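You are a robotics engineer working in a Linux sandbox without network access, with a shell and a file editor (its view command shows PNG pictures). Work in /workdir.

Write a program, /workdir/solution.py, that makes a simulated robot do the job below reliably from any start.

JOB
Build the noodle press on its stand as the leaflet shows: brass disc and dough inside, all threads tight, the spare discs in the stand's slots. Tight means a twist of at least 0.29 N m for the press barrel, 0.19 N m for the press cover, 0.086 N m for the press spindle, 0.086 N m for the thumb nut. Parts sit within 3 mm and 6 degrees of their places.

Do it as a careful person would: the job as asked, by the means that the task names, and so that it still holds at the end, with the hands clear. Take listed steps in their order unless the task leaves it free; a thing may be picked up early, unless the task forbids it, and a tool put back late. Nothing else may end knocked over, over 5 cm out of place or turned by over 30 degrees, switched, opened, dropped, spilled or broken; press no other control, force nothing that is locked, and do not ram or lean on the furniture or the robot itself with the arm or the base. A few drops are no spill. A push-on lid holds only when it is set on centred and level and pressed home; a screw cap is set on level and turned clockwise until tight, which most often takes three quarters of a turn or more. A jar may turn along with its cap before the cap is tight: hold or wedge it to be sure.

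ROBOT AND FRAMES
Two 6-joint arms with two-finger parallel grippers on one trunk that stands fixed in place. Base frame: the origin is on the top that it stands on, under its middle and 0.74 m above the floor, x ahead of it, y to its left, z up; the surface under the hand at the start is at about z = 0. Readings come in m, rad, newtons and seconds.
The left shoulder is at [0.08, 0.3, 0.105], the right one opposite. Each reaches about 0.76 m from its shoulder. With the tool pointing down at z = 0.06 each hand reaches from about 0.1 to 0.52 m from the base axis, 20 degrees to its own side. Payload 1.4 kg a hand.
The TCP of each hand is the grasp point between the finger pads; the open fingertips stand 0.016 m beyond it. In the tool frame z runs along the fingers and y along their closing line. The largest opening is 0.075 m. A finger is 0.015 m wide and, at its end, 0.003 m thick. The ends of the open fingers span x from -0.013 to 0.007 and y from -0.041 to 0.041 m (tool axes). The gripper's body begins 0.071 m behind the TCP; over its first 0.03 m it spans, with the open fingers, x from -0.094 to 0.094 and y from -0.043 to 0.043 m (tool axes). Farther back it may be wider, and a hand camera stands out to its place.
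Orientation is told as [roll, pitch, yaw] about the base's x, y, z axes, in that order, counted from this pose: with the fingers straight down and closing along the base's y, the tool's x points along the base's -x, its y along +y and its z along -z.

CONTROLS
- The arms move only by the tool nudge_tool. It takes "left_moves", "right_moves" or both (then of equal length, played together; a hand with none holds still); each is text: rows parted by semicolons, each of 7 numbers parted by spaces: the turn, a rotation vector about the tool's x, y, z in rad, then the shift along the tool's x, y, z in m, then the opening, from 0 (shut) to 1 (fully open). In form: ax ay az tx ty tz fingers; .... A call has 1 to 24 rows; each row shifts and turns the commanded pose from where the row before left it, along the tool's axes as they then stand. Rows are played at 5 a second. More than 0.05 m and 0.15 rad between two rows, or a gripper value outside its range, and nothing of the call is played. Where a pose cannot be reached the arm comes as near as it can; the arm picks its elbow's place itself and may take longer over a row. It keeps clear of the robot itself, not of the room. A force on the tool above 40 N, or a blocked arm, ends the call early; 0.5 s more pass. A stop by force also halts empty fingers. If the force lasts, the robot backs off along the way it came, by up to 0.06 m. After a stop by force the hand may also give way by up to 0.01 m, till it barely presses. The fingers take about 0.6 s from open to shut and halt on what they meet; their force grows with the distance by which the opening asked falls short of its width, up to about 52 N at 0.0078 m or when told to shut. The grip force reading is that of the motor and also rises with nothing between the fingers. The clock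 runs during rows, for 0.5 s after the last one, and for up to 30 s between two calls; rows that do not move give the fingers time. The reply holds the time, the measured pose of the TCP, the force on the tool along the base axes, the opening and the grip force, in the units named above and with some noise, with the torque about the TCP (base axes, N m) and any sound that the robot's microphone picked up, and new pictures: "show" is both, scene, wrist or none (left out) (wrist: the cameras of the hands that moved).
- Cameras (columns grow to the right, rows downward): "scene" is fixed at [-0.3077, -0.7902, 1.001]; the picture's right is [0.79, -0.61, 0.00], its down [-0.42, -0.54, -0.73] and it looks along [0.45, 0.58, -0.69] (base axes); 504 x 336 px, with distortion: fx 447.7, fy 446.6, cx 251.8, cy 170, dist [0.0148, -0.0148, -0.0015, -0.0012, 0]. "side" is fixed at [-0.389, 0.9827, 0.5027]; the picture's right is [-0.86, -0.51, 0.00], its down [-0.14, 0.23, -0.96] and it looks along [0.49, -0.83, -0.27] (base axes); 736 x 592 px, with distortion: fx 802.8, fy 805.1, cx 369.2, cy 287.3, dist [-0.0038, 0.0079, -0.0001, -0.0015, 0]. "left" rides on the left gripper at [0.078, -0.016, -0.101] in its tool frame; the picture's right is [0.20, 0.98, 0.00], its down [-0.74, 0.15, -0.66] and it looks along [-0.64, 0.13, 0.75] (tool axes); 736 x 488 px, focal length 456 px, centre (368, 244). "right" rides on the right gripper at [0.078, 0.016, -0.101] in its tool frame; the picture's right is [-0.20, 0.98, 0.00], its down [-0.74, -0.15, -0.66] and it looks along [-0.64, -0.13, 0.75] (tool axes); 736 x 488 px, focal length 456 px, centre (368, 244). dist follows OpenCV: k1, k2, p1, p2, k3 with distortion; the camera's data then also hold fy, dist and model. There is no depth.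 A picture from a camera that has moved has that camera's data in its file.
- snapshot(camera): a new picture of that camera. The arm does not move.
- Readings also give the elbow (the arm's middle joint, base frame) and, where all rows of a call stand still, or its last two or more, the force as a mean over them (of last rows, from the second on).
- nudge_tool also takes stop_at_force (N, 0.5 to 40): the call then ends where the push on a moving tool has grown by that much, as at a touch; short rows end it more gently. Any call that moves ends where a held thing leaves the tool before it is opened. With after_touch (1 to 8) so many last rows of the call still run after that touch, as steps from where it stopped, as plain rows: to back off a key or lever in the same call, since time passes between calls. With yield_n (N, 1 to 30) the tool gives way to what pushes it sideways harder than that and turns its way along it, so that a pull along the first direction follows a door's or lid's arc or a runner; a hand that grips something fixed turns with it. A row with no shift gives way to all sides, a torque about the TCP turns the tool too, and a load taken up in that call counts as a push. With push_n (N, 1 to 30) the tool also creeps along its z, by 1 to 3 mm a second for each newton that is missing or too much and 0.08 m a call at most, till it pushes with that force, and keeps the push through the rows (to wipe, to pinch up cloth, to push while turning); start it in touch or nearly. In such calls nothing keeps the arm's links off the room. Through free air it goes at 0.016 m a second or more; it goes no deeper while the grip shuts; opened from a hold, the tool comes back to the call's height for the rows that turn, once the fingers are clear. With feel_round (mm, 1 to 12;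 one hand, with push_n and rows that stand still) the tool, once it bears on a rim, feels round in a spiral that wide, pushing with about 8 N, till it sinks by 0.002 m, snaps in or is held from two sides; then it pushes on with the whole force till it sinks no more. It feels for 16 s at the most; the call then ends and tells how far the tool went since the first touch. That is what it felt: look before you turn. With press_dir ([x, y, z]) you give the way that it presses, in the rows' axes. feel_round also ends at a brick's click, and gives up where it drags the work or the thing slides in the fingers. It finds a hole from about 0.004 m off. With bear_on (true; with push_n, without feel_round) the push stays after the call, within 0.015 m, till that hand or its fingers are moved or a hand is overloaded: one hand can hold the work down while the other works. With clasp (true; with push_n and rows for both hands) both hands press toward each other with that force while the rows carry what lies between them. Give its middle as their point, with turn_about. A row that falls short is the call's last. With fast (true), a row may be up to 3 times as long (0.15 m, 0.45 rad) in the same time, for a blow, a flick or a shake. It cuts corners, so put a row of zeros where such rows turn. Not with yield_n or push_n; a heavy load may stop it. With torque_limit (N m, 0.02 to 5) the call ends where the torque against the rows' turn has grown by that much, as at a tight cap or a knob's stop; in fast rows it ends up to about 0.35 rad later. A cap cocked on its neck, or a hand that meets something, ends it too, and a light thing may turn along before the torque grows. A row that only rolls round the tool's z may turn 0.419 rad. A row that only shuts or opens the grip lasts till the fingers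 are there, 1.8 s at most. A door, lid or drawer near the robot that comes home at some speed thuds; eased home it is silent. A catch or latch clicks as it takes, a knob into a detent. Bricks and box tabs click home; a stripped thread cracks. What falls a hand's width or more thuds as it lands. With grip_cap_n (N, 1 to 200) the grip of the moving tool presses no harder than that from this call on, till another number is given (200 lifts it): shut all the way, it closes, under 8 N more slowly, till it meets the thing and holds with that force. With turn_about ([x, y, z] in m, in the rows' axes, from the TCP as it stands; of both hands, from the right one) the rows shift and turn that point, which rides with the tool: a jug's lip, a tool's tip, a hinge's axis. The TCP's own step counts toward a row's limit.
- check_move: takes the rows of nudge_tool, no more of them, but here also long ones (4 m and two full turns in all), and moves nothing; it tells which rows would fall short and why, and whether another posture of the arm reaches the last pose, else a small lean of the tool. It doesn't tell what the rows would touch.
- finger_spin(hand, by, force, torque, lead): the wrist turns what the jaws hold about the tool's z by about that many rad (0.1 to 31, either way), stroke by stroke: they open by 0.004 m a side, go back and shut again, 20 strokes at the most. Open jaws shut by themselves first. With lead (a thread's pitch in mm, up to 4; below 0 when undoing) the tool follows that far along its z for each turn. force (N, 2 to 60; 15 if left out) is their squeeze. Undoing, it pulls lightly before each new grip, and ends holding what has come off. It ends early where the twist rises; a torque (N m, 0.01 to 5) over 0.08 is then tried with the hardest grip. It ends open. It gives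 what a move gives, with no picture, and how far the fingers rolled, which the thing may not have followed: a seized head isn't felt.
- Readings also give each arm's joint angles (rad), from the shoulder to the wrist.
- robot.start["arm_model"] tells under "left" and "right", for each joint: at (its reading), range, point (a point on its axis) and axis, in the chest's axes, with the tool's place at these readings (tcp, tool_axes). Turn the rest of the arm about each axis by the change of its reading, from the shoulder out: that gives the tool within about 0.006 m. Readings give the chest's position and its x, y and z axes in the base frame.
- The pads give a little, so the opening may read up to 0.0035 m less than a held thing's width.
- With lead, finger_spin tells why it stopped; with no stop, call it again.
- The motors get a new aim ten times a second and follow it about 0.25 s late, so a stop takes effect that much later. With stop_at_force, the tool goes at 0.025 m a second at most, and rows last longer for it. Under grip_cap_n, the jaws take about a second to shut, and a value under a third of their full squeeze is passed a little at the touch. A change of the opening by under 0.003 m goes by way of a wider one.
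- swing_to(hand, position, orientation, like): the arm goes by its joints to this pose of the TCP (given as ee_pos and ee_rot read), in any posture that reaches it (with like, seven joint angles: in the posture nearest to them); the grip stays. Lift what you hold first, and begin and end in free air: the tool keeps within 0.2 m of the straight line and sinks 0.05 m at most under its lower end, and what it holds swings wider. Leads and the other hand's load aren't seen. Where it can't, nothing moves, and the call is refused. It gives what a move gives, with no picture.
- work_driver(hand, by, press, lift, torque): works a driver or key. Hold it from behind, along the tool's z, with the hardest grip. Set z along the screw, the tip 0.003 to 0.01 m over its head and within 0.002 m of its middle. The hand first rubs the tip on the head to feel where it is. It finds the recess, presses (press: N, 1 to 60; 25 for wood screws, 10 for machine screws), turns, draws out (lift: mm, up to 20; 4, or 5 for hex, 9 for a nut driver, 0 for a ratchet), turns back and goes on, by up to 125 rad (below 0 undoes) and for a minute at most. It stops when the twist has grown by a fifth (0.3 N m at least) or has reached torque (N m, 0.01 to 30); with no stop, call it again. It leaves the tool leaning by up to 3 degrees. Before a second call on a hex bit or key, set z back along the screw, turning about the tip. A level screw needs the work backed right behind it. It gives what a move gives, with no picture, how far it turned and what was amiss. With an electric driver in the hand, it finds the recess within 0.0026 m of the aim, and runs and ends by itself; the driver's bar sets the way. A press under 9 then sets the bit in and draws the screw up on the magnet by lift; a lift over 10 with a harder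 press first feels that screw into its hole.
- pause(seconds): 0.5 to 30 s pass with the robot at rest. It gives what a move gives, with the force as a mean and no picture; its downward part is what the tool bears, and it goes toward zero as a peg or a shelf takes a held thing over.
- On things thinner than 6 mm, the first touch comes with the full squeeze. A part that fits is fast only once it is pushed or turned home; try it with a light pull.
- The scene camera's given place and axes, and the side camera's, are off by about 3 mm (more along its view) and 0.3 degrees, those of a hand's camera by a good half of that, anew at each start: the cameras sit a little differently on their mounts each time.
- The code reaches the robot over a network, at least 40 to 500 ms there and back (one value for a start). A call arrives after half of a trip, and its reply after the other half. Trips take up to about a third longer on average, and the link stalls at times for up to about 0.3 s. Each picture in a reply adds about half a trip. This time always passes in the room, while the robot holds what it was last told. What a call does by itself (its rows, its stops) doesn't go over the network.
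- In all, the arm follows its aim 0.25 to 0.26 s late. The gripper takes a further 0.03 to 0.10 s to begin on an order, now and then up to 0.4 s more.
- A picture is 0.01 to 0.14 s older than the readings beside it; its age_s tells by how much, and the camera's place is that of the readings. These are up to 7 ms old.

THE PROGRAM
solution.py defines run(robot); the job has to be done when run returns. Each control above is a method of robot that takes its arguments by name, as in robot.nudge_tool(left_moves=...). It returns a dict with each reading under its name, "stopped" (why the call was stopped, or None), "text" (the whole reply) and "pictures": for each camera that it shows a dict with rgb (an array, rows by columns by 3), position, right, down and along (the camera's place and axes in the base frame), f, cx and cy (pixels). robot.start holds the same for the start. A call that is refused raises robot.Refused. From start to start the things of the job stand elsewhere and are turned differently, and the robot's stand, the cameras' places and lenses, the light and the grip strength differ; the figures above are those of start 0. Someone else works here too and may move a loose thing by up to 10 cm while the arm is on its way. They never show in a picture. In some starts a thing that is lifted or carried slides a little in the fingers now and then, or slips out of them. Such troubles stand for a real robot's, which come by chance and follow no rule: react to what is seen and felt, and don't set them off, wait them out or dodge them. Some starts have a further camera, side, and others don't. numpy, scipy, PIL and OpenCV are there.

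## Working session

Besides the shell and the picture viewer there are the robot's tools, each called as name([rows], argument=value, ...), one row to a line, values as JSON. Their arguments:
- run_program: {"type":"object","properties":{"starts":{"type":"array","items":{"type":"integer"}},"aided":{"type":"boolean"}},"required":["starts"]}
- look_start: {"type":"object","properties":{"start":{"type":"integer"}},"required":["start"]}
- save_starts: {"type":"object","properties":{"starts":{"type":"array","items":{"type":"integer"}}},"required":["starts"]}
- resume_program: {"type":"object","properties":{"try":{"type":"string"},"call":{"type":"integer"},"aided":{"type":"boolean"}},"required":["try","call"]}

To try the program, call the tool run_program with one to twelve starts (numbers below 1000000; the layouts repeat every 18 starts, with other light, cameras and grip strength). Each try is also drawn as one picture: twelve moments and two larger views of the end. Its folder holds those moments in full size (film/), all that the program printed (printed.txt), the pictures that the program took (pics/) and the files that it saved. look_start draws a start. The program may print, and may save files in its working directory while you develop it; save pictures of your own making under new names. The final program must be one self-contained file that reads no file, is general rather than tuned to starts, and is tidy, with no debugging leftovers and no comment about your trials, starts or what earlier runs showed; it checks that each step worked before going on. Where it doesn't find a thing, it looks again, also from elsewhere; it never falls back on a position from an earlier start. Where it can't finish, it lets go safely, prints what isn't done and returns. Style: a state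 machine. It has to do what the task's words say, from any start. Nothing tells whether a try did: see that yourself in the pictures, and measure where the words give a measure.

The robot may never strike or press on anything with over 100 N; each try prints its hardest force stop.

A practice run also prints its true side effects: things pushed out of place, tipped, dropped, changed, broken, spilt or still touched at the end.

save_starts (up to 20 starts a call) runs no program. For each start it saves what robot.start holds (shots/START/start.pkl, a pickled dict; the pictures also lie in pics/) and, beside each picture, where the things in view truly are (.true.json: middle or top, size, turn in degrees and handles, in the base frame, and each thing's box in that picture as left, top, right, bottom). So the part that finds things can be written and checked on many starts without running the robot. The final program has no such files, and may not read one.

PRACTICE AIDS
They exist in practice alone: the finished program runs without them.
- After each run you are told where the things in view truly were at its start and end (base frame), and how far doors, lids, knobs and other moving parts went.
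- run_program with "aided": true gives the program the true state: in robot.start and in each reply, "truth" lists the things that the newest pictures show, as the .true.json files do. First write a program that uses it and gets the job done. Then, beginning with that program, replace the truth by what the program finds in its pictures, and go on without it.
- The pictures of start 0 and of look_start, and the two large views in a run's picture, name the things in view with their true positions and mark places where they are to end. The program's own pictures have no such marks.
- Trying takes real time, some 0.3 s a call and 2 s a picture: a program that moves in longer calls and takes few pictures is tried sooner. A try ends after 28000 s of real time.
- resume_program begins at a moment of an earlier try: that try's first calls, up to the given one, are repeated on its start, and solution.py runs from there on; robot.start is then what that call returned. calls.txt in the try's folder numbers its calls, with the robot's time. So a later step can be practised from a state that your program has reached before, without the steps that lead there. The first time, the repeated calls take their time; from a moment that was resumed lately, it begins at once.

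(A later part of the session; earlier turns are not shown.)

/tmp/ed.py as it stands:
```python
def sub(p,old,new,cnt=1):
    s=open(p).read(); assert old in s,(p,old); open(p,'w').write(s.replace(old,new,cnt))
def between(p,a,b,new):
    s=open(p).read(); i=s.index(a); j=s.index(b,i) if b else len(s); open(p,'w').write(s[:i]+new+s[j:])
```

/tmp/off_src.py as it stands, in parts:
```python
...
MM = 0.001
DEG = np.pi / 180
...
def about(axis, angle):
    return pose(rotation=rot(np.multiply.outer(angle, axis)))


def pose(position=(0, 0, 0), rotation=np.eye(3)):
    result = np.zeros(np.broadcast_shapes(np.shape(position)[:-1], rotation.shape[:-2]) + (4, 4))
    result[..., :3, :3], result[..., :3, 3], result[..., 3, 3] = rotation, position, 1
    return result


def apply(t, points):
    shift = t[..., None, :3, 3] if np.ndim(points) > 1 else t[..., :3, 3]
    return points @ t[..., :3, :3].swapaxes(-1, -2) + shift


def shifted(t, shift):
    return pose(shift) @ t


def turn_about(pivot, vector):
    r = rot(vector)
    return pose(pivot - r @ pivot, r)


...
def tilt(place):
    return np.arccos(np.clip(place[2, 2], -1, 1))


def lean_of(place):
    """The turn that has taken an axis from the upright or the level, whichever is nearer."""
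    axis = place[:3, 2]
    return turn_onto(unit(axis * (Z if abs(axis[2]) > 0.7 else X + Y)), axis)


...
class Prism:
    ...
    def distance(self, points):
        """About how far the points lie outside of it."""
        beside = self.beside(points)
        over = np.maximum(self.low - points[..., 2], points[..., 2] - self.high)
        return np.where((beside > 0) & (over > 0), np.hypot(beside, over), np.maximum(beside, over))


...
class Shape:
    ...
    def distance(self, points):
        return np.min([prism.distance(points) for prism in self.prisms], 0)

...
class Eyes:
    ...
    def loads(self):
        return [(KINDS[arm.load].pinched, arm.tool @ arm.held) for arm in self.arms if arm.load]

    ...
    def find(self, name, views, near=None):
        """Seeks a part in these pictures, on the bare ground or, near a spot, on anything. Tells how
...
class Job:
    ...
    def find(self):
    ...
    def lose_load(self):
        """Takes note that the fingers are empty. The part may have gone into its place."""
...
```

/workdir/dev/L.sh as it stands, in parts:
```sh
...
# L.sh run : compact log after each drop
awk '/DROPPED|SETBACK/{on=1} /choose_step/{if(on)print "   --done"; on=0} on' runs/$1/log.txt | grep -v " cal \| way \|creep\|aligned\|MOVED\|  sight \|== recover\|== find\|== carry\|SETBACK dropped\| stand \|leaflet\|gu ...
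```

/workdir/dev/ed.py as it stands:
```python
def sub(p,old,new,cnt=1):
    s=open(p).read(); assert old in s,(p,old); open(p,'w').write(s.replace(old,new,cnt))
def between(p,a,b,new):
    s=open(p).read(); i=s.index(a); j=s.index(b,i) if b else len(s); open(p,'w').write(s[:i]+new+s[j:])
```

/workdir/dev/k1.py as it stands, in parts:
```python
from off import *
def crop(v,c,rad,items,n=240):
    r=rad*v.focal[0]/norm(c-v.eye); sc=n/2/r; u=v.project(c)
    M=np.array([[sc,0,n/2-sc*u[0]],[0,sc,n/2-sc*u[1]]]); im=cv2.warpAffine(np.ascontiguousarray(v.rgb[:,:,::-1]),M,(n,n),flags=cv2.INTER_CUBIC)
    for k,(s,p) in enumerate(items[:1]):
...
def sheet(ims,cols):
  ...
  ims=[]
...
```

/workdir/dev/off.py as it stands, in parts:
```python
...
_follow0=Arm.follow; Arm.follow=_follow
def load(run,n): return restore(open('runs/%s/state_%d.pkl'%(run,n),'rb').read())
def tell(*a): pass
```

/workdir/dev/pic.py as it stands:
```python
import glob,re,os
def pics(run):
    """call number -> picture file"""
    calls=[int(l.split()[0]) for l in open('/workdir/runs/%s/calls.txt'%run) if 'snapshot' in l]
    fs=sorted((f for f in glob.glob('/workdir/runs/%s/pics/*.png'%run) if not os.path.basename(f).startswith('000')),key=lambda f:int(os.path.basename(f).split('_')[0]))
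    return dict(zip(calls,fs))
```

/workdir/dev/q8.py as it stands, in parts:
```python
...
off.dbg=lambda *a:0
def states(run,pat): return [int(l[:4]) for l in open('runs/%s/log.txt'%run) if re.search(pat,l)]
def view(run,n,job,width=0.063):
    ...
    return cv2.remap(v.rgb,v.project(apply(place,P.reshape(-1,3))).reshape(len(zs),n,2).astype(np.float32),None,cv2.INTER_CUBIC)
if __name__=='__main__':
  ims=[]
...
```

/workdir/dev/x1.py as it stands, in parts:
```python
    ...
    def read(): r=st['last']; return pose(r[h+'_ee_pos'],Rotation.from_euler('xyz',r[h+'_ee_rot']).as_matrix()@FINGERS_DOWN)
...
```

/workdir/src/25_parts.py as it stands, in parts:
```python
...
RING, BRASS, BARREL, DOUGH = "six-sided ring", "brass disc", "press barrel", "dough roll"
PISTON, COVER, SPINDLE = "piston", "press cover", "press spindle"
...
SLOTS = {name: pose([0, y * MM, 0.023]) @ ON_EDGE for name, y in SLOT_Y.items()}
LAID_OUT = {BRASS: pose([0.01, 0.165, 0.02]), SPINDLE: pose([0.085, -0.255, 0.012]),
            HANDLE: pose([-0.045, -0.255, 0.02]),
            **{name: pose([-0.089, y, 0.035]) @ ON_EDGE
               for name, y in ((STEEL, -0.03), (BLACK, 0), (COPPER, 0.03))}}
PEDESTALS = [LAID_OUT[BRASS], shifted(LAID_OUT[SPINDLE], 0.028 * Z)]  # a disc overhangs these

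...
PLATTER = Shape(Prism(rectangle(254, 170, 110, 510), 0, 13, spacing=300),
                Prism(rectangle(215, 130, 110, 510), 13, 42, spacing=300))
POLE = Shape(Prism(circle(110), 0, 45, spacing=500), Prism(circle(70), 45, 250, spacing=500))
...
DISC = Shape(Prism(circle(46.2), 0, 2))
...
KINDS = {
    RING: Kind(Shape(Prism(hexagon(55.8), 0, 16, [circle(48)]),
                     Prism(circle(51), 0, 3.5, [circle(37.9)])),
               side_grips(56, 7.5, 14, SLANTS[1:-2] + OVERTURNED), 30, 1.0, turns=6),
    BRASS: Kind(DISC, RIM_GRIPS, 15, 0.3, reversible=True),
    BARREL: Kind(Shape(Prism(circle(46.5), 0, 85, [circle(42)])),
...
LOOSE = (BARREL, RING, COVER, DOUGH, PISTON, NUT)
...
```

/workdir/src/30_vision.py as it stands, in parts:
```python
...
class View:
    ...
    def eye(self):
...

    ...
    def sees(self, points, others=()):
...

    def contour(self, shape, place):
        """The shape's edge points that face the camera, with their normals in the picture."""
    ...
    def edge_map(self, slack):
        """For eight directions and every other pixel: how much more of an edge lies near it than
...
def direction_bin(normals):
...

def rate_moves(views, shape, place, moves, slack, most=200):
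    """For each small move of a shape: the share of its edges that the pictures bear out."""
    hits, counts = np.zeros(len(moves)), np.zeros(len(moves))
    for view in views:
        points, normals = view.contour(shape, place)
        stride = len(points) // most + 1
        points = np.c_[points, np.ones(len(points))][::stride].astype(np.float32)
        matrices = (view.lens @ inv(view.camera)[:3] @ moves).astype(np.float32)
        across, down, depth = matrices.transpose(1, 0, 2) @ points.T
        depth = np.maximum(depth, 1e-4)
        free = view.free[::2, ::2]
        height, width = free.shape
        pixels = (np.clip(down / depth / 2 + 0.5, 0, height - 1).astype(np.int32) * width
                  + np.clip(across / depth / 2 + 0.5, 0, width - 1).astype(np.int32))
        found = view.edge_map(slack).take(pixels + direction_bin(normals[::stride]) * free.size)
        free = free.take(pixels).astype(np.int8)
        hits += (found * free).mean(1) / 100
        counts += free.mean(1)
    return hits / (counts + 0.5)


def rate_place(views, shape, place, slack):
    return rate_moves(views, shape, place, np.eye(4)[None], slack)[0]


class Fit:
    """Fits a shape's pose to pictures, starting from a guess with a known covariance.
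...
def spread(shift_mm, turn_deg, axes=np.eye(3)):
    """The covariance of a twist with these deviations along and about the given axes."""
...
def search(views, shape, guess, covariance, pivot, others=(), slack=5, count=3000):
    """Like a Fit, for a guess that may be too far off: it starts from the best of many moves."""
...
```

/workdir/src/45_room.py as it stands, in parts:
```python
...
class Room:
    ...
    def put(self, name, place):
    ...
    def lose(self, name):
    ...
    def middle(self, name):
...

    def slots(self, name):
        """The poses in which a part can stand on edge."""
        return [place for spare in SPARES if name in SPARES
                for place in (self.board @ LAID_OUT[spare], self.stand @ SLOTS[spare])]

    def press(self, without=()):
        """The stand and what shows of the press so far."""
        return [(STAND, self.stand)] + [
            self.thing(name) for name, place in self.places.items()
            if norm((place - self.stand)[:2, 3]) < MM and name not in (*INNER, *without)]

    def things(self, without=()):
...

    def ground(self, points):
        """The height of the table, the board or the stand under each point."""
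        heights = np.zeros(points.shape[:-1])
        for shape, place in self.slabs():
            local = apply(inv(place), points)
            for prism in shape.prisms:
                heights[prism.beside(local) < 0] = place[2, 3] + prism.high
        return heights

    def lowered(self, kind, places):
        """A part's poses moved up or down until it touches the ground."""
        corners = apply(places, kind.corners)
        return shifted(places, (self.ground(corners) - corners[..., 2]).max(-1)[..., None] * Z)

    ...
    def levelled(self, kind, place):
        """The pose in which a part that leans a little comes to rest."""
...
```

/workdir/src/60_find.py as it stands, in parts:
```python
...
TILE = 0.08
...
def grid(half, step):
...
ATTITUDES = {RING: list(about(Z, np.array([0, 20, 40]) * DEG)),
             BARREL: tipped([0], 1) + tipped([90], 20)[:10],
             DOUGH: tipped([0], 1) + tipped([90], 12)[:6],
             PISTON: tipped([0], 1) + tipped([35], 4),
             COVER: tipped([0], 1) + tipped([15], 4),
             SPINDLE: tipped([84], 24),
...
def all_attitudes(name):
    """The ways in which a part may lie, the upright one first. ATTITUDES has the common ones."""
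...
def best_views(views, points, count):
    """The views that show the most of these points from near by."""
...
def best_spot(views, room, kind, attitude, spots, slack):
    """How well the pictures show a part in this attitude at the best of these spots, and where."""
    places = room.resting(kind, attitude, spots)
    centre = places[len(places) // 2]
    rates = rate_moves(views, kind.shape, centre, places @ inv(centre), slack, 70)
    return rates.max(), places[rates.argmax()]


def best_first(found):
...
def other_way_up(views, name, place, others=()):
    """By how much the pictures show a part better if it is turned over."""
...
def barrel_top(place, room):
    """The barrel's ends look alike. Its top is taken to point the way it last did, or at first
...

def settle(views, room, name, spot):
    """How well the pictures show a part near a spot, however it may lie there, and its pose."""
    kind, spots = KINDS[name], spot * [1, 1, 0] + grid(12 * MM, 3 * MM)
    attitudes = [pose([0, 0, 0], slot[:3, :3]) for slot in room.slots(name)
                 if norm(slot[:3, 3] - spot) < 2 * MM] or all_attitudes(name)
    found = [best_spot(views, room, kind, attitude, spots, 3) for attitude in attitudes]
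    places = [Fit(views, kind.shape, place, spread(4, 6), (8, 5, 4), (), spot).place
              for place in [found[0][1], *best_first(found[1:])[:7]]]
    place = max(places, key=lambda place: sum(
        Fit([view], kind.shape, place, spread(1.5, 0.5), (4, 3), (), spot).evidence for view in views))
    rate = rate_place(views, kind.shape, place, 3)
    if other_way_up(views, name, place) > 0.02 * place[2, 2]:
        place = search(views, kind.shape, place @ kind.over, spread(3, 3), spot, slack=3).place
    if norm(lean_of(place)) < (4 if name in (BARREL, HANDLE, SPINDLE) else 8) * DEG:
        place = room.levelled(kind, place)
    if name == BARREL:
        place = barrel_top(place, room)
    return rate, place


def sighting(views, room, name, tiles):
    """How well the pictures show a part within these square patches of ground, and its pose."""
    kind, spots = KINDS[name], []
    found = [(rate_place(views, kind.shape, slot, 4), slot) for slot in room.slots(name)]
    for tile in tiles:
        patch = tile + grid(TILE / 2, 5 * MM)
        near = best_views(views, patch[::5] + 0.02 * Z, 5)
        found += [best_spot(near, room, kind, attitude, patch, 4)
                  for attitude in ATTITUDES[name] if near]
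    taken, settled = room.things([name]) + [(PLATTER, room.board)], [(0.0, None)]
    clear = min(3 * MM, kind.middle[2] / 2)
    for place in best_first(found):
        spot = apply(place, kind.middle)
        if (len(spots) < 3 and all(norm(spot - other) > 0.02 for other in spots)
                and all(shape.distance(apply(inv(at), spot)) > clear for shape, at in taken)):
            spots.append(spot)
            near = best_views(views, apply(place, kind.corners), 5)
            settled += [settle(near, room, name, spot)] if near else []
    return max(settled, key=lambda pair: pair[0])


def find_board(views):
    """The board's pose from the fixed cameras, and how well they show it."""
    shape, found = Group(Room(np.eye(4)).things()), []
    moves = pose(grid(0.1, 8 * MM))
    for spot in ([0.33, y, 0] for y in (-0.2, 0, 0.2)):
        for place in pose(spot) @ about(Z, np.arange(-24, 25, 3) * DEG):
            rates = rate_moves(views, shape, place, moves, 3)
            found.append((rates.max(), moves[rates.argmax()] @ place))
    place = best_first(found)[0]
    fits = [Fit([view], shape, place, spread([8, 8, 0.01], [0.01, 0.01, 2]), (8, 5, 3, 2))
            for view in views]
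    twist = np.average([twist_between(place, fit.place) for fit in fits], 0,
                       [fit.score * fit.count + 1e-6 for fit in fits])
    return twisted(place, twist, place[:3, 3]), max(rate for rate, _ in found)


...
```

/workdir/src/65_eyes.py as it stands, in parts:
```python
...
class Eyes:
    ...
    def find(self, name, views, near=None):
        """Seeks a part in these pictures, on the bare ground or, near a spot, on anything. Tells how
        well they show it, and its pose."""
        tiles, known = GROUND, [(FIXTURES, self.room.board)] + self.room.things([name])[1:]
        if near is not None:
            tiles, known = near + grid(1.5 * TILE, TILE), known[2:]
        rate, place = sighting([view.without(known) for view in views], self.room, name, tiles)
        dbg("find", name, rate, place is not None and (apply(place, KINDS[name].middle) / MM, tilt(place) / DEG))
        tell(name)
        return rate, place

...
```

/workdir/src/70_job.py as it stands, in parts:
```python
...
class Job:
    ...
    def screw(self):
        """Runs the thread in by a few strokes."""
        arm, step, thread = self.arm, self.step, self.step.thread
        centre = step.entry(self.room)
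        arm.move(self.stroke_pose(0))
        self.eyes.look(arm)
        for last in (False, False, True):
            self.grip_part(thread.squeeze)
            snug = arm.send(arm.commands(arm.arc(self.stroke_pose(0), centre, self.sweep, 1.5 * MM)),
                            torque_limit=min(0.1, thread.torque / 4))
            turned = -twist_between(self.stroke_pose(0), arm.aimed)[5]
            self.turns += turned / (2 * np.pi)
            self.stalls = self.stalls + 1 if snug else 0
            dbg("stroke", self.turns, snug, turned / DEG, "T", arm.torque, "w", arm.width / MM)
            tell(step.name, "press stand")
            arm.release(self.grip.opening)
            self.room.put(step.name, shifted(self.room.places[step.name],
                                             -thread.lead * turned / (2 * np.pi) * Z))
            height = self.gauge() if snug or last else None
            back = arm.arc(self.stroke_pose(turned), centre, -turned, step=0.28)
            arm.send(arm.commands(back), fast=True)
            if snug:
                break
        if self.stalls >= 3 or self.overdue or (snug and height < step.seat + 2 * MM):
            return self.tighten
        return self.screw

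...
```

```bash
cd /workdir/dev; export OMP_NUM_THREADS=1 OPENBLAS_NUM_THREADS=1; cat > h4.py <<'E'
# cases of local searches: (run, state n, name, view calls, true centre, tilt)
from q8 import *
def cases(pat):
    out=[]
    for r in sorted(glob.glob('runs/'+pat)):
        run=r[5:]; L=open(r+'/log.txt').read().split('\n'); rec=None; cals=[]; first=False; seen=set()
        for i,l in enumerate(L):
            if '== recover' in l or '== take_back' in l: rec=int(l[:4])
            if '== find' in l or ' square ' in l: cals=[]; first=True
            if ' cal ' in l: cals.append(int(l[:4]))
            m=re.search(r'\d find (.*?) -?\d\.\d\d',l)
            if m and rec and first and 'TRUTH' in L[i+1] and len(cals)<=3:
                first=False; t=[int(v) for v in re.findall(r'-?\d+',L[i+1][11:])]
                out.append((run,rec,m.group(1),list(cals),np.array([t[0],t[1],(t[2]+t[3])/2])*MM,t[5]))
    return out
def setup(c):
    run,rec,name,cals,centre,tl=c
    job,_=load(run,rec); T=pickle.loads(zlib.decompress(open('runs/%s/state_%d.pkl'%(run,rec),'rb').read()))[-1]
    if job.arm and job.arm.load: job.lose_load()
    if name in job.room.places: job.room.lose(name)
    ts=T['press stand']; true_stand=pose(np.array(ts['centre'])*[1,1,0]+.038*Z)@about(Z,(ts['yaw']+90)*DEG)@pose(.045*Y)
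    centre=apply(job.room.stand@inv(true_stand),centre)
    V=[view(run,n,job,0) for n in cals]
    return job,V,apply(job.room.lost[name],KINDS[name].middle)*[1,1,0],centre
if __name__=='__main__':
    C=cases(sys.argv[1])
    for c in C[int(sys.argv[2])::2]:
        job,V,spot,centre=setup(c); t=time.time(); r,p=job.eyes.find(c[2],V,spot)
        e=norm(apply(p,KINDS[c[2]].middle)-centre)/MM if p is not None else 999
        print(c[0][-3:],c[1],c[2][:8],len(V),'true tilt',c[5],'z%d'%(centre[2]/MM),'| rate %.2f err %.0f tilt %.0f %s %.0fs'%(r,e,tilt(p)/DEG if p is not None else 0,'ok' if e<7 else 'BAD',time.time()-t),flush=True)
E
python3 h4.py '036_*' 0 > /tmp/a0.txt 2>&1 & python3 h4.py '036_*' 1 > /tmp/a1.txt 2>&1; wait; sort /tmp/a0.txt /tmp/a1.txt
```

```text
144 103 six-side 3 true tilt 0 z20 | rate 0.39 err 5 tilt 0 ok 4s
144 332 black di 3 true tilt 100 z60 | rate 0.29 err 117 tilt 16 BAD 2s
145 103 six-side 3 true tilt 9 z24 | rate 0.37 err 1 tilt 8 ok 4s
145 168 brass di 3 true tilt 11 z17 | rate 0.43 err 3 tilt 10 ok 2s
145 196 brass di 3 true tilt 0 z13 | rate 0.43 err 2 tilt 0 ok 2s
145 268 steel di 3 true tilt 8 z52 | rate 0.44 err 2 tilt 8 ok 2s
147 101 six-side 3 true tilt 16 z39 | rate 0.36 err 1 tilt 15 ok 5s
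147 181 brass di 3 true tilt 0 z13 | rate 0.44 err 2 tilt 0 ok 2s
147 245 steel di 3 true tilt 162 z20 | rate 0.47 err 2 tilt 20 ok 2s
147 371 black di 3 true tilt 100 z35 | rate 0.31 err 140 tilt 29 BAD 2s
147 473 black di 3 true tilt 100 z35 | rate 0.30 err 125 tilt 23 BAD 2s
147 581 black di 3 true tilt 100 z35 | rate 0.22 err 129 tilt 22 BAD 2s
148 174 brass di 3 true tilt 25 z48 | rate 0.31 err 15 tilt 18 BAD 2s
148 426 black di 3 true tilt 80 z60 | rate 0.25 err 106 tilt 31 BAD 2s
148 450 black di 3 true tilt 80 z60 | rate 0.30 err 114 tilt 27 BAD 2s
154 101 six-side 3 true tilt 21 z16 | rate 0.37 err 1 tilt 21 ok 4s
154 210 steel di 3 true tilt 100 z34 | rate 0.25 err 136 tilt 18 BAD 2s
154 319 steel di 3 true tilt 100 z34 | rate 0.27 err 2 tilt 10 ok 2s
154 421 steel di 1 true tilt 100 z34 | rate 0.42 err 795 tilt 70 BAD 1s
155 103 six-side 3 true tilt 90 z40 | rate 0.16 err 74 tilt 137 BAD 4s
155 203 six-side 3 true tilt 90 z40 | rate 0.13 err 74 tilt 136 BAD 4s
155 303 six-side 3 true tilt 90 z40 | rate 0.18 err 60 tilt 133 BAD 4s
158 188 steel di 3 true tilt 180 z12 | rate 0.58 err 1 tilt 0 ok 2s
158 227 steel di 3 true tilt 98 z62 | rate 0.25 err 226 tilt 23 BAD 2s
158 339 copper d 3 true tilt 100 z35 | rate 0.22 err 114 tilt 40 BAD 2s
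158 498 black di 3 true tilt 122 z31 | rate 0.37 err 218 tilt 68 BAD 2s
160 169 brass di 3 true tilt 0 z21 | rate 0.45 err 9 tilt 0 BAD 2s
160 284 brass di 3 true tilt 0 z21 | rate 0.27 err 151 tilt 21 BAD 2s
160 391 brass di 3 true tilt 0 z21 | rate 0.29 err 152 tilt 24 BAD 2s
160 589 copper d 3 true tilt 165 z19 | rate 0.34 err 1 tilt 15 ok 2s
```

```bash
cd /workdir/dev; export OMP_NUM_THREADS=1 OPENBLAS_NUM_THREADS=1; python3 - <<'E'
from ed import *
between('../src/45_room.py','    def slots(','    def press(','''    def nooks(self, name):
        """The poses in which a disc can lie on a pedestal, or stand or lean in a slot."""
        slots = [place for spare in SPARES
                 for place in (self.board @ LAID_OUT[spare], self.stand @ SLOTS[spare])]
        leans = turn_about(-0.017 * Y, np.outer([-10, 0, 10], X) * DEG)
        nooks = [slot @ lean for slot in slots for lean in leans] + list(self.board @ PEDESTALS)
        return nooks if KINDS[name].shape is DISC else []

''')
sub('../src/25_parts.py','PEDESTALS = [LAID_OUT[BRASS], shifted(LAID_OUT[SPINDLE], 0.028 * Z)]  # a disc overhangs these','PEDESTALS = [LAID_OUT[BRASS], shifted(LAID_OUT[SPINDLE], 0.028 * Z)]  # a disc overhangs these')
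P='../src/60_find.py'
between(P,'def settle(','def find_board(','''def settle(views, room, name, spot):
    """The pose of a part near a spot, however it may lie there."""
    kind, spots = KINDS[name], spot * [1, 1, 0] + grid(12 * MM, 3 * MM)
    found = [best_spot(views, room, kind, attitude, spots, 3) for attitude in all_attitudes(name)]
    nooks = [nook for nook in room.nooks(name) if norm(nook[:3, 3] - spot) < 0.012]
    places = [Fit(views, kind.shape, place, spread(4, 6), (8, 5, 4), (), spot).place
              for place in [found[0][1], *best_first(found[1:])[:7], *nooks]]
    place = max(places, key=lambda place: sum(fit.evidence for fit in each_fit(views, kind, place)))
    if other_way_up(views, name, place) > 0.02 * place[2, 2]:
        place = search(views, kind.shape, place @ kind.over, spread(3, 3), spot, slack=3).place
    return barrel_top(place, room) if name == BARREL else place


def each_fit(views, kind, place, others=()):
    return [Fit([view], kind.shape, place, spread(1.5, 0.5), (4, 3), others, apply(place, kind.middle))
            for view in views]


def sighting(views, room, name, tiles, attitudes):
    """How well the pictures show a part within these square patches of ground, and its pose."""
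    kind, spots, others, settled = KINDS[name], [], room.things([name]), [(0.0, None)]
    found = [(rate_place(views, kind.shape, nook, 4) + 0.1, nook) for nook in room.nooks(name)]
    for tile in tiles:
        patch = tile + grid(TILE / 2, 5 * MM)
        near = best_views(views, patch[::5] + 0.02 * Z, 5)
        found += [best_spot(near, room, kind, attitude, patch, 4) for attitude in attitudes if near]
    for place in best_first(found):
        spot = apply(place, kind.middle)
        if len(spots) < 6 and all(norm(spot - other) > 0.02 for other in spots) and room.vacant(name, spot):
            spots.append(spot)
            near = best_views(views, apply(place, kind.corners), 5)
            if near:
                place = settle(near, room, name, spot)
                fits = each_fit(near, kind, place, others)
                CAND.append((rate_place(near, kind.shape, place, 3), [(f.score, f.count) for f in fits], place))
                settled.append((rate_place(near, kind.shape, place, 3), place))
    rate, place = max(settled, key=lambda pair: pair[0])
    if rate and norm(lean_of(place)) < (8 if name in LOOSE[1:] else 4) * DEG:
        place = room.levelled(kind, place)
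    return rate, place
CAND = []


''')
sub('../src/45_room.py','''    def ground(self''','''    def vacant(self, name, spot):
        """Whether a part's middle can be at this spot."""
        return all(shape.distance(apply(inv(place), spot)) > min(3 * MM, KINDS[name].middle[2] / 2)
                   for shape, place in self.things([name]) + [(PLATTER, self.board), (POLE, np.eye(4))])

    def ground(self''')
P='../src/65_eyes.py'
sub(P,"self.room, name, tiles)","self.room, name, tiles,\n                               ATTITUDES[name] if near is None else all_attitudes(name))")
sub('h4.py',"time.time()-t),flush=True)","""time.time()-t),flush=True)
        for r,f,p in CAND:
            e=norm(apply(p,KINDS[c[2]].middle)-centre)/MM; f=np.array(f); pr=(f[:,0]@f[:,1])/(f[:,1].sum()+40)
            if e<7 or pr>.33: print(c[0][-3:],c[1],'~    r%.2f p%.2f e%d t%d'%(r,pr,e,tilt(p)/DEG),' '.join('%.2f/%d'%tuple(x) for x in f))
        CAND.clear()""")
E
python3 h4.py '036_*' 0 > /tmp/a0.txt 2>&1 & python3 h4.py '036_*' 1 > /tmp/a1.txt 2>&1; wait; LC_ALL=C sort /tmp/a0.txt /tmp/a1.txt
```

```text
144 103 six-side 3 true tilt 0 z20 | rate 0.39 err 5 tilt 0 ok 25s
144 103 ~    r0.15 p0.36 e266 t129 0.42/231
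144 103 ~    r0.17 p0.37 e257 t134 0.42/273
144 103 ~    r0.20 p0.43 e153 t44 0.10/241 0.79/352 0.22/145
144 103 ~    r0.25 p0.48 e123 t36 0.21/280 0.86/250 0.38/25
144 103 ~    r0.39 p0.66 e5 t1 0.71/227 0.74/205
144 332 black di 3 true tilt 100 z60 | rate 0.29 err 162 tilt 43 BAD 5s
144 332 ~    r0.24 p0.40 e45 t57 0.63/82 0.19/14
144 332 ~    r0.26 p0.39 e0 t79 0.65/63 0.39/23
144 332 ~    r0.29 p0.35 e161 t43 0.52/83
145 103 six-side 3 true tilt 9 z24 | rate 0.37 err 1 tilt 8 ok 25s
145 103 ~    r0.24 p0.39 e71 t143 0.68/376 0.01/240
145 103 ~    r0.28 p0.54 e150 t46 0.84/352 0.25/179 0.25/118
145 103 ~    r0.29 p0.59 e228 t34 0.59/124 0.66/361
145 103 ~    r0.32 p0.58 e121 t36 0.13/113 0.81/326
145 103 ~    r0.32 p0.59 e120 t36 0.15/107 0.81/325
145 103 ~    r0.37 p0.58 e1 t8 0.73/207 0.57/200 0.52/84
145 168 brass di 3 true tilt 11 z17 | rate 0.43 err 3 tilt 10 ok 5s
145 168 ~    r0.20 p0.37 e165 t39 0.56/120 0.23/66
145 168 ~    r0.29 p0.42 e163 t40 0.62/120 0.22/36
145 168 ~    r0.32 p0.42 e112 t21 0.88/17 0.69/34
145 168 ~    r0.43 p0.54 e2 t9 0.61/87 0.61/92 0.63/90
145 196 brass di 3 true tilt 0 z13 | rate 0.43 err 2 tilt 0 ok 5s
145 196 ~    r0.30 p0.36 e160 t33 0.22/120 0.62/120 0.35/29
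145 196 ~    r0.43 p0.60 e3 t1 0.71/101 0.66/84 0.83/35
145 268 steel di 3 true tilt 8 z52 | rate 0.44 err 2 tilt 8 ok 5s
145 268 ~    r0.29 p0.46 e161 t56 0.62/120
145 268 ~    r0.36 p0.41 e236 t56 0.55/120
145 268 ~    r0.44 p0.55 e1 t8 0.67/57 0.80/39 0.71/30
147 101 six-side 3 true tilt 16 z39 | rate 0.36 err 1 tilt 15 ok 25s
147 101 ~    r0.21 p0.43 e268 t89 0.53/228 0.19/6 0.25/34
147 101 ~    r0.24 p0.54 e129 t135 0.66/376 0.03/45
147 101 ~    r0.25 p0.59 e152 t135 0.66/355
147 101 ~    r0.26 p0.44 e92 t135 0.60/216 0.03/36
147 101 ~    r0.36 p0.51 e0 t15 0.50/277 0.52/183 0.59/218
147 181 brass di 3 true tilt 0 z13 | rate 0.44 err 2 tilt 0 ok 5s
147 181 ~    r0.44 p0.59 e2 t0 0.69/118 0.63/116 0.67/79
147 245 steel di 3 true tilt 162 z20 | rate 0.47 err 2 tilt 19 ok 5s
147 245 ~    r0.30 p0.39 e138 t22 0.00/0 0.68/37 0.71/15
147 245 ~    r0.47 p0.61 e1 t19 0.74/116 0.85/26 0.77/18
147 371 black di 3 true tilt 100 z35 | rate 0.38 err 2 tilt 79 ok 5s
147 371 ~    r0.25 p0.34 e118 t10 0.80/27 0.44/11
147 371 ~    r0.28 p0.47 e135 t80 0.78/60
147 371 ~    r0.38 p0.52 e1 t79 0.64/66 0.68/64 0.63/33
147 473 black di 3 true tilt 100 z35 | rate 0.43 err 3 tilt 77 ok 5s
147 473 ~    r0.30 p0.41 e124 t22 0.74/24 0.63/40
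147 473 ~    r0.43 p0.46 e2 t76 0.66/94 0.43/74 0.50/20
147 581 black di 3 true tilt 100 z35 | rate 0.41 err 3 tilt 77 ok 5s
147 581 ~    r0.27 p0.39 e36 t57 0.57/89
147 581 ~    r0.36 p0.34 e112 t58 0.48/91
147 581 ~    r0.41 p0.46 e3 t76 0.68/96 0.44/76
148 174 brass di 3 true tilt 25 z48 | rate 0.35 err 171 tilt 50 BAD 5s
148 174 ~    r0.26 p0.37 e17 t33 0.66/50 0.00/0
148 174 ~    r0.30 p0.34 e234 t48 0.52/78
148 174 ~    r0.31 p0.39 e15 t18 0.67/42 0.42/29 0.50/24
148 174 ~    r0.35 p0.43 e171 t49 0.57/120
148 426 black di 3 true tilt 80 z60 | rate 0.35 err 235 tilt 55 BAD 4s
148 426 ~    r0.28 p0.39 e49 t59 0.53/118 0.07/3
148 426 ~    r0.31 p0.39 e161 t54 0.54/104
148 426 ~    r0.31 p0.41 e95 t56 0.55/120
148 426 ~    r0.31 p0.43 e156 t54 0.57/118
148 426 ~    r0.35 p0.42 e235 t54 0.56/120
148 450 black di 3 true tilt 80 z60 | rate 0.37 err 312 tilt 60 BAD 5s
148 450 ~    r0.26 p0.40 e152 t56 0.59/120 0.35/40 0.13/23
148 450 ~    r0.29 p0.46 e152 t56 0.61/120
148 450 ~    r0.30 p0.39 e114 t27 0.62/42 0.49/28 0.50/25
148 450 ~    r0.32 p0.45 e0 t79 0.41/120 0.65/90 0.57/43
148 450 ~    r0.37 p0.36 e311 t59 0.53/86
154 101 six-side 3 true tilt 21 z16 | rate 0.37 err 2 tilt 21 ok 25s
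154 101 ~    r0.19 p0.41 e220 t133 0.66/229 0.21/202
154 101 ~    r0.26 p0.50 e209 t86 0.73/353 0.13/164
154 101 ~    r0.28 p0.34 e109 t83 0.46/227 0.04/47
154 101 ~    r0.32 p0.42 e119 t83 0.47/367
154 101 ~    r0.37 p0.58 e1 t21 0.55/306 0.68/148 0.67/164
154 210 steel di 3 true tilt 100 z34 | rate 0.35 err 5 tilt 79 ok 5s
154 210 ~    r0.24 p0.38 e140 t14 0.75/41
154 210 ~    r0.25 p0.39 e136 t18 0.69/51
154 210 ~    r0.35 p0.47 e4 t78 0.58/74 0.59/57 0.53/50
154 319 steel di 3 true tilt 100 z34 | rate 0.35 err 2 tilt 84 ok 5s
154 319 ~    r0.25 p0.36 e128 t20 0.71/36 0.43/26 0.00/0
154 319 ~    r0.29 p0.34 e155 t50 0.58/120 0.07/74 0.41/41
154 319 ~    r0.31 p0.36 e156 t50 0.61/111 0.56/89 0.03/94
154 319 ~    r0.35 p0.39 e2 t84 0.54/99
154 421 steel di 1 true tilt 100 z34 | rate 0.38 err 633 tilt 54 BAD 3s
154 421 ~    r0.32 p0.38 e671 t56 0.51/120
154 421 ~    r0.34 p0.39 e729 t56 0.51/120
155 103 six-side 3 true tilt 90 z40 | rate 0.33 err 2 tilt 90 ok 25s
155 103 ~    r0.16 p0.33 e183 t132 0.25/203 0.58/118
155 103 ~    r0.28 p0.39 e238 t87 0.66/161 0.28/263
155 103 ~    r0.33 p0.41 e2 t89 0.38/295 0.37/223 0.57/221
155 203 six-side 3 true tilt 90 z40 | rate 0.33 err 3 tilt 90 ok 25s
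155 203 ~    r0.25 p0.61 e171 t32 0.72/228
155 203 ~    r0.26 p0.38 e238 t87 0.65/161 0.27/281
155 203 ~    r0.33 p0.43 e3 t89 0.38/295 0.38/216 0.64/221
155 303 six-side 3 true tilt 90 z40 | rate 0.32 err 3 tilt 90 ok 24s
155 303 ~    r0.17 p0.35 e185 t132 0.23/203 0.63/137
155 303 ~    r0.25 p0.68 e169 t34 0.75/352
155 303 ~    r0.27 p0.38 e238 t88 0.65/163 0.27/292
155 303 ~    r0.32 p0.41 e2 t89 0.37/294 0.33/223 0.62/221
158 188 steel di 3 true tilt 180 z12 | rate 0.58 err 1 tilt 0 ok 5s
158 188 ~    r0.30 p0.36 e248 t36 0.64/120 0.20/120
158 188 ~    r0.30 p0.44 e106 t20 0.74/46 0.56/28
158 188 ~    r0.32 p0.35 e148 t36 0.58/114 0.10/58 0.46/24
158 188 ~    r0.32 p0.41 e185 t53 0.57/103
158 188 ~    r0.58 p0.60 e0 t0 0.71/113 0.60/109 0.83/46
158 227 steel di 3 true tilt 98 z62 | rate 0.32 err 103 tilt 51 BAD 5s
158 227 ~    r0.25 p0.43 e111 t52 0.63/120 0.39/120 0.39/95
158 227 ~    r0.32 p0.37 e102 t50 0.60/118 0.05/38 0.00/0
158 339 copper d 3 true tilt 100 z35 | rate 0.39 err 1 tilt 79 ok 5s
158 339 ~    r0.39 p0.58 e1 t78 0.71/94 0.67/64 0.67/65
158 498 black di 3 true tilt 122 z31 | rate 0.43 err 1 tilt 58 ok 5s
158 498 ~    r0.36 p0.46 e211 t80 0.65/94
158 498 ~    r0.43 p0.53 e1 t58 0.69/94 0.69/74 0.43/42
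160 169 brass di 3 true tilt 0 z21 | rate 0.45 err 9 tilt 0 BAD 5s
160 169 ~    r0.26 p0.35 e126 t50 0.52/43 0.64/14 0.47/21
160 169 ~    r0.45 p0.53 e3 t3 0.63/116 0.59/116 0.57/118
160 284 brass di 3 true tilt 0 z21 | rate 0.39 err 8 tilt 0 BAD 5s
160 284 ~    r0.27 p0.39 e150 t21 0.65/40 0.57/29
160 284 ~    r0.28 p0.34 e182 t21 0.57/61
160 284 ~    r0.39 p0.47 e1 t1 0.64/120 0.49/120 0.45/112
160 391 brass di 3 true tilt 0 z21 | rate 0.40 err 9 tilt 0 BAD 5s
160 391 ~    r0.29 p0.36 e182 t20 0.60/58
160 391 ~    r0.29 p0.41 e151 t23 0.56/36 0.79/27 0.93/1
160 391 ~    r0.40 p0.48 e2 t1 0.62/118 0.51/120 0.46/120
160 589 copper d 3 true tilt 165 z19 | rate 0.33 err 1 tilt 15 ok 5s
160 589 ~    r0.26 p0.34 e178 t0 0.45/120
160 589 ~    r0.28 p0.34 e80 t30 0.50/58 0.56/20
160 589 ~    r0.29 p0.37 e242 t38 0.61/120 0.26/120
160 589 ~    r0.33 p0.45 e1 t14 0.60/118
```

```bash
cd /workdir/dev; export OMP_NUM_THREADS=1 OPENBLAS_NUM_THREADS=1; python3 - <<'E'
from ed import *
P='../src/30_vision.py'
sub(P,'''def rate_moves(views, shape, place, moves, slack, most=200):
    """For each small move of a shape: the share of its edges that the pictures bear out."""''','''def rate_moves(views, shape, place, moves, slack, most=200, parallel=1.0):
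    """For each small move of a shape: the share of its edges that the pictures bear out. Edges that
    all run one way count for no more than the share parallel."""''')
sub(P,'''        found = view.edge_map(slack).take(pixels + direction_bin(normals[::stride]) * free.size)
        free = free.take(pixels).astype(np.int8)
        hits += (found * free).mean(1) / 100
''','''        bins = direction_bin(normals[::stride])
        alike = (np.abs(normals[::stride] @ normals[::stride].T) > 0.97).mean(1)
        found = view.edge_map(slack).take(pixels + bins * free.size)
        free = free.take(pixels).astype(np.int8)
        hits += (found * free) @ np.minimum(parallel / alike, 1, dtype=np.float32) / len(bins) / 100
''')
sub(P,"np.eye(4)[None], slack)[0]","np.eye(4)[None], slack, parallel=PARALLEL)[0]")
sub(P,"def rate_place","PARALLEL = 0.35\n\n\ndef rate_place")
sub('../src/60_find.py',"slack, 70)","slack, 70, PARALLEL)")
sub('h4.py',"if e<7 or pr>.33","if e<7 and r<.3 or e>=7 and r>.22")
E
python3 h4.py '036_*' 0 > /tmp/a0.txt 2>&1 & python3 h4.py '036_*' 1 > /tmp/a1.txt 2>&1; wait; LC_ALL=C sort /tmp/a0.txt /tmp/a1.txt
```

```text
144 103 six-side 3 true tilt 0 z20 | rate 0.39 err 5 tilt 0 ok 23s
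144 332 black di 3 true tilt 100 z60 | rate 0.29 err 117 tilt 16 BAD 5s
144 332 ~    r0.22 p0.26 e173 t18 0.37/94
144 332 ~    r0.26 p0.21 e136 t26 0.54/19 0.64/5
144 332 ~    r0.26 p0.39 e0 t79 0.65/63 0.39/23
144 332 ~    r0.29 p0.36 e116 t16 0.59/40 0.83/8 0.41/28
145 103 six-side 3 true tilt 9 z24 | rate 0.37 err 1 tilt 8 ok 20s
145 168 brass di 3 true tilt 11 z17 | rate 0.43 err 3 tilt 10 ok 4s
145 168 ~    r0.25 p0.37 e113 t24 0.76/38
145 168 ~    r0.32 p0.42 e112 t21 0.88/17 0.69/34
145 196 brass di 3 true tilt 0 z13 | rate 0.43 err 2 tilt 0 ok 4s
145 196 ~    r0.27 p0.25 e144 t14 0.28/120 0.30/74 0.29/72
145 196 ~    r0.31 p0.32 e114 t16 0.38/35 0.57/44 0.33/27
145 268 steel di 3 true tilt 8 z52 | rate 0.44 err 2 tilt 8 ok 5s
145 268 ~    r0.22 p0.21 e69 t38 0.29/95 0.21/75 0.29/18
145 268 ~    r0.25 p0.39 e184 t59 0.57/120 0.29/61
145 268 ~    r0.27 p0.31 e55 t14 0.41/30 0.34/36 0.58/31
147 101 six-side 3 true tilt 16 z39 | rate 0.36 err 1 tilt 15 ok 19s
147 181 brass di 3 true tilt 0 z13 | rate 0.44 err 2 tilt 0 ok 5s
147 181 ~    r0.25 p0.28 e85 t36 0.36/21 0.51/16 0.69/13
147 181 ~    r0.27 p0.23 e170 t12 0.30/120 0.24/51 0.22/27
147 181 ~    r0.28 p0.22 e98 t22 0.29/25 0.87/12 0.00/2
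147 245 steel di 3 true tilt 162 z20 | rate 0.47 err 2 tilt 19 ok 4s
147 245 ~    r0.22 p0.32 e141 t19 0.82/26
147 245 ~    r0.30 p0.39 e138 t22 0.00/0 0.68/37 0.71/15
147 371 black di 3 true tilt 100 z35 | rate 0.36 err 2 tilt 79 ok 4s
147 371 ~    r0.25 p0.24 e23 t7 0.28/81 0.29/75 0.29/72
147 371 ~    r0.25 p0.34 e118 t10 0.80/27 0.44/11
147 371 ~    r0.28 p0.47 e135 t80 0.78/60
147 473 black di 3 true tilt 100 z35 | rate 0.43 err 3 tilt 77 ok 4s
147 473 ~    r0.25 p0.34 e121 t22 0.76/33 0.00/0
147 473 ~    r0.30 p0.41 e124 t22 0.74/24 0.63/40
147 581 black di 3 true tilt 100 z35 | rate 0.41 err 3 tilt 77 ok 4s
147 581 ~    r0.28 p0.31 e141 t16 0.18/9 0.70/35 0.31/16
148 174 brass di 3 true tilt 25 z48 | rate 0.31 err 15 tilt 18 BAD 4s
148 174 ~    r0.26 p0.37 e17 t33 0.66/50 0.00/0
148 174 ~    r0.28 p0.35 e12 t24 0.41/14 0.74/33
148 174 ~    r0.31 p0.39 e15 t18 0.67/42 0.42/29 0.50/24
148 426 black di 3 true tilt 80 z60 | rate 0.25 err 107 tilt 30 BAD 4s
148 426 ~    r0.23 p0.26 e110 t21 0.17/26 0.67/32
148 426 ~    r0.25 p0.29 e106 t29 0.46/61 0.70/5 0.28/8
148 426 ~    r0.25 p0.31 e179 t58 0.50/118 0.12/51
148 450 black di 3 true tilt 80 z60 | rate 0.30 err 114 tilt 27 BAD 4s
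148 450 ~    r0.25 p0.34 e107 t55 0.41/9 0.79/29
148 450 ~    r0.26 p0.45 e0 t79 0.41/120 0.65/90 0.57/43
148 450 ~    r0.30 p0.39 e114 t27 0.62/42 0.49/28 0.50/25
154 101 six-side 3 true tilt 21 z16 | rate 0.37 err 2 tilt 21 ok 18s
154 210 steel di 3 true tilt 100 z34 | rate 0.29 err 5 tilt 79 ok 4s
154 210 ~    r0.24 p0.38 e140 t14 0.75/41
154 210 ~    r0.25 p0.39 e136 t18 0.69/51
154 210 ~    r0.29 p0.47 e4 t78 0.58/74 0.59/57 0.53/50
154 319 steel di 3 true tilt 100 z34 | rate 0.35 err 2 tilt 84 ok 4s
154 319 ~    r0.25 p0.36 e128 t20 0.71/36 0.43/26 0.00/0
154 319 ~    r0.26 p0.36 e128 t19 0.42/28 0.72/36
154 319 ~    r0.32 p0.25 e13 t57 0.37/82 0.00/0 0.00/0
154 421 steel di 1 true tilt 100 z34 | rate 0.18 err 698 tilt 44 BAD 2s
155 103 six-side 3 true tilt 90 z40 | rate 0.26 err 2 tilt 90 ok 19s
155 103 ~    r0.26 p0.41 e2 t89 0.38/295 0.37/223 0.57/221
155 203 six-side 3 true tilt 90 z40 | rate 0.25 err 3 tilt 90 ok 20s
155 203 ~    r0.25 p0.43 e3 t89 0.38/295 0.38/216 0.64/221
155 303 six-side 3 true tilt 90 z40 | rate 0.26 err 3 tilt 90 ok 19s
155 303 ~    r0.26 p0.41 e2 t89 0.37/294 0.33/223 0.62/221
158 188 steel di 3 true tilt 180 z12 | rate 0.58 err 1 tilt 0 ok 4s
158 188 ~    r0.29 p0.44 e106 t20 0.76/45 0.00/0 0.56/28
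158 188 ~    r0.30 p0.44 e106 t20 0.74/46 0.56/28
158 227 steel di 3 true tilt 98 z62 | rate 0.20 err 226 tilt 53 BAD 4s
158 339 copper d 3 true tilt 100 z35 | rate 0.33 err 1 tilt 79 ok 4s
158 339 ~    r0.23 p0.20 e175 t8 0.30/56 0.26/37
158 498 black di 3 true tilt 122 z31 | rate 0.37 err 218 tilt 68 BAD 4s
158 498 ~    r0.24 p0.23 e138 t50 0.46/55 0.16/45
158 498 ~    r0.36 p0.46 e211 t80 0.65/94
158 498 ~    r0.37 p0.27 e218 t67 0.39/93
160 169 brass di 3 true tilt 0 z21 | rate 0.45 err 9 tilt 0 BAD 3s
160 169 ~    r0.26 p0.35 e126 t50 0.52/43 0.64/14 0.47/21
160 284 brass di 3 true tilt 0 z21 | rate 0.39 err 8 tilt 0 BAD 4s
160 284 ~    r0.27 p0.39 e150 t21 0.65/40 0.57/29
160 284 ~    r0.27 p0.39 e151 t23 0.62/37 0.61/30
160 284 ~    r0.28 p0.34 e182 t21 0.57/61
160 391 brass di 3 true tilt 0 z21 | rate 0.40 err 9 tilt 0 BAD 4s
160 391 ~    r0.29 p0.36 e182 t20 0.60/58
160 391 ~    r0.29 p0.41 e151 t22 0.56/35 0.79/29 0.00/0
160 391 ~    r0.29 p0.41 e151 t23 0.56/36 0.79/27 0.93/1
160 589 copper d 3 true tilt 165 z19 | rate 0.33 err 1 tilt 15 ok 4s
160 589 ~    r0.23 p0.23 e238 t59 0.29/120 0.29/120 0.04/26
160 589 ~    r0.25 p0.29 e86 t23 0.33/14 0.69/22 0.72/6
160 589 ~    r0.26 p0.34 e178 t0 0.45/120
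160 589 ~    r0.28 p0.34 e80 t30 0.50/58 0.56/20
```

```bash
cd /workdir/dev; export OMP_NUM_THREADS=1 OPENBLAS_NUM_THREADS=1; python3 - <<'E'
from ed import *
P='../src/45_room.py'
between(P,'    def nooks(','    def press(','''    def slots(self, name):
        """The poses in which a part can stand or lean in a slot."""
        leans = turn_about(-0.017 * Y, np.outer([-10, 0, 10], X) * DEG)
        return [slot @ lean for spare in SPARES if name in SPARES for lean in leans
                for slot in (self.board @ LAID_OUT[spare], self.stand @ SLOTS[spare])]

''')
sub(P,"        corners = apply(places, kind.corners)\n","        corners = apply(places, np.vstack([kind.corners, 0 * kind.middle, 2 * kind.middle]))\n")
P='../src/60_find.py'
sub(P,"nooks = [nook for nook in room.nooks(name) if norm(nook[:3, 3] - spot) < 0.012]","slots = [slot for slot in room.slots(name) if norm(slot[:3, 3] - spot) < 0.015]")
sub(P,"*nooks]","*slots]")
sub(P,"kind.shape, nook, 4) + 0.1, nook) for nook in room.nooks(name)]","kind.shape, slot, 4) + 0.1, slot) for slot in room.slots(name)]")
between(P,"                fits = each_fit(near","    rate, place = max(settled",'''                shown = max(view.sees(view.contour(kind.shape, place)[0]).mean() for view in near)
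                settled.append((rate_place(near, kind.shape, place, 3) * min(shown / 0.6, 1), place))
                CAND.append(settled[-1])
''')
sub(P,"kind, spots, others, settled = KINDS[name], [], room.things([name]), [(0.0, None)]","kind, spots, settled = KINDS[name], [], [(0.0, None)]")
between(P,"def each_fit","def sighting","")
sub(P,"""sum(fit.evidence for fit in each_fit(views, kind, place)))""","""sum(
        Fit([view], kind.shape, place, spread(1.5, 0.5), (4, 3), (), spot).evidence for view in views))""")
between('h4.py',"        print(c[0][-3:],c[1],c[2][:8]","        CAND.clear()","""        f=max([0]+[r for r,p in CAND if norm(apply(p,KINDS[c[2]].middle)-centre)>.015])
        print(c[0][-3:],c[1],c[2][-8:],len(V),'true tilt',c[5],'z%d'%(centre[2]/MM),'| rate %.2f false %.2f err %.0f tilt %.0f %s %.0fs'%(r,f,e,tilt(p)/DEG if p is not None else 0,'' if e<7 else 'BAD',time.time()-t),flush=True)
""")
E
cat > h5.py <<'E'
# initial surveys
from q8 import *
for r in sorted(glob.glob('runs/'+sys.argv[1]))[int(sys.argv[2])::2]:
    run=r[5:]; n=states(run,'== pick')[0]; job,_=load(run,n); ref=dict(job.room.places)
    V=[view(run,k,job,0) for k in states(run,' cal ')[:24]]; o=[]; t=time.time()
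    for name in LOOSE: job.room.places.pop(name); job.room.lost[name]=None
    for name in LOOSE:
        CAND.clear(); r,p=job.eyes.find(name,V); c=apply(ref[name],KINDS[name].middle)
        f=max([0]+[r for r,p in CAND if norm(apply(p,KINDS[name].middle)-c)>.015]); e=norm(apply(p,KINDS[name].middle)-c)/MM; a=np.arccos(min(1,p[:3,2]@ref[name][:3,2]))/DEG
        o.append('%s %d/%d%s'%(name.split()[-1][:3],100*r,100*f,'' if e<3 and a<6 else ' BAD(%d,%d)'%(e,a))); job.room.put(name,ref[name])
    print(run[-3:],' '.join(o),'%ds'%(time.time()-t),flush=True)
E
(python3 h4.py '036_*' 0; python3 h5.py '035_*' 0) > /tmp/a0.txt 2>&1 & (python3 h4.py '036_*' 1; python3 h5.py '035_*' 1) > /tmp/a1.txt 2>&1; wait; LC_ALL=C sort /tmp/a0.txt /tmp/a1.txt
```

```text
128 bar 51/20 rin 43/20 cov 48/16 rol 46/24 pis 44/24 nut 47/22 60s
131 bar 40/19 rin 43/13 cov 33/15 rol 38/32 pis 47/16 BAD(3,0) nut 47/20 55s
132 bar 41/16 rin 43/22 cov 44/16 rol 44/23 pis 54/27 nut 47/22 89s
133 bar 49/20 rin 44/15 cov 30/13 rol 38/23 pis 48/16 nut 39/18 80s
134 bar 33/18 BAD(3,0) rin 42/15 cov 41/15 rol 46/27 pis 49/16 nut 42/25 80s
135 bar 48/18 rin 43/17 cov 49/20 rol 40/22 pis 43/26 nut 54/26 83s
139 bar 49/28 rin 45/18 cov 39/16 rol 36/30 pis 38/28 nut 46/21 83s
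143 bar 45/21 rin 40/17 cov 41/13 rol 39/24 pis 49/27 nut 42/19 84s
144 103 ded ring 3 true tilt 0 z20 | rate 0.39 false 0.19 err 5 tilt 0  23s
144 332 ack disc 3 true tilt 100 z60 | rate 0.26 false 0.22 err 1 tilt 79  4s
145 103 ded ring 3 true tilt 9 z24 | rate 0.37 false 0.14 err 1 tilt 8  24s
145 168 ass disc 3 true tilt 11 z17 | rate 0.43 false 0.21 err 3 tilt 10  4s
145 196 ass disc 3 true tilt 0 z13 | rate 0.43 false 0.27 err 2 tilt 0  4s
145 268 eel disc 3 true tilt 8 z52 | rate 0.36 false 0.25 err 2 tilt 8  5s
147 101 ded ring 3 true tilt 16 z39 | rate 0.36 false 0.12 err 1 tilt 15  22s
147 181 ass disc 3 true tilt 0 z13 | rate 0.44 false 0.27 err 2 tilt 0  5s
147 245 eel disc 3 true tilt 162 z20 | rate 0.47 false 0.21 err 2 tilt 19  4s
147 371 ack disc 3 true tilt 100 z35 | rate 0.36 false 0.25 err 2 tilt 79  5s
147 473 ack disc 3 true tilt 100 z35 | rate 0.43 false 0.17 err 3 tilt 77  4s
147 581 ack disc 3 true tilt 100 z35 | rate 0.41 false 0.16 err 3 tilt 77  5s
148 174 ass disc 3 true tilt 25 z48 | rate 0.21 false 0.21 err 169 tilt 32 BAD 4s
148 426 ack disc 3 true tilt 80 z60 | rate 0.25 false 0.25 err 179 tilt 59 BAD 5s
148 450 ack disc 3 true tilt 80 z60 | rate 0.26 false 0.21 err 1 tilt 79  4s
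154 101 ded ring 3 true tilt 21 z16 | rate 0.37 false 0.15 err 2 tilt 21  23s
154 210 eel disc 3 true tilt 100 z34 | rate 0.29 false 0.19 err 5 tilt 79  4s
154 319 eel disc 3 true tilt 100 z34 | rate 0.35 false 0.20 err 2 tilt 84  4s
154 421 eel disc 1 true tilt 100 z34 | rate 0.18 false 0.18 err 698 tilt 44 BAD 3s
155 103 ded ring 3 true tilt 90 z40 | rate 0.26 false 0.18 err 2 tilt 90  21s
155 203 ded ring 3 true tilt 90 z40 | rate 0.25 false 0.15 err 3 tilt 90  20s
155 303 ded ring 3 true tilt 90 z40 | rate 0.26 false 0.19 err 3 tilt 90  20s
158 188 eel disc 3 true tilt 180 z12 | rate 0.58 false 0.21 err 1 tilt 0  4s
158 227 eel disc 3 true tilt 98 z62 | rate 0.20 false 0.20 err 226 tilt 53 BAD 4s
158 339 per disc 3 true tilt 100 z35 | rate 0.33 false 0.23 err 1 tilt 79  4s
158 498 ack disc 3 true tilt 122 z31 | rate 0.37 false 0.37 err 218 tilt 68 BAD 3s
160 169 ass disc 3 true tilt 0 z21 | rate 0.45 false 0.21 err 2 tilt 0  4s
160 284 ass disc 3 true tilt 0 z21 | rate 0.39 false 0.24 err 2 tilt 0  4s
160 391 ass disc 3 true tilt 0 z21 | rate 0.40 false 0.24 err 2 tilt 0  4s
160 589 per disc 3 true tilt 165 z19 | rate 0.33 false 0.22 err 1 tilt 15  4s
```

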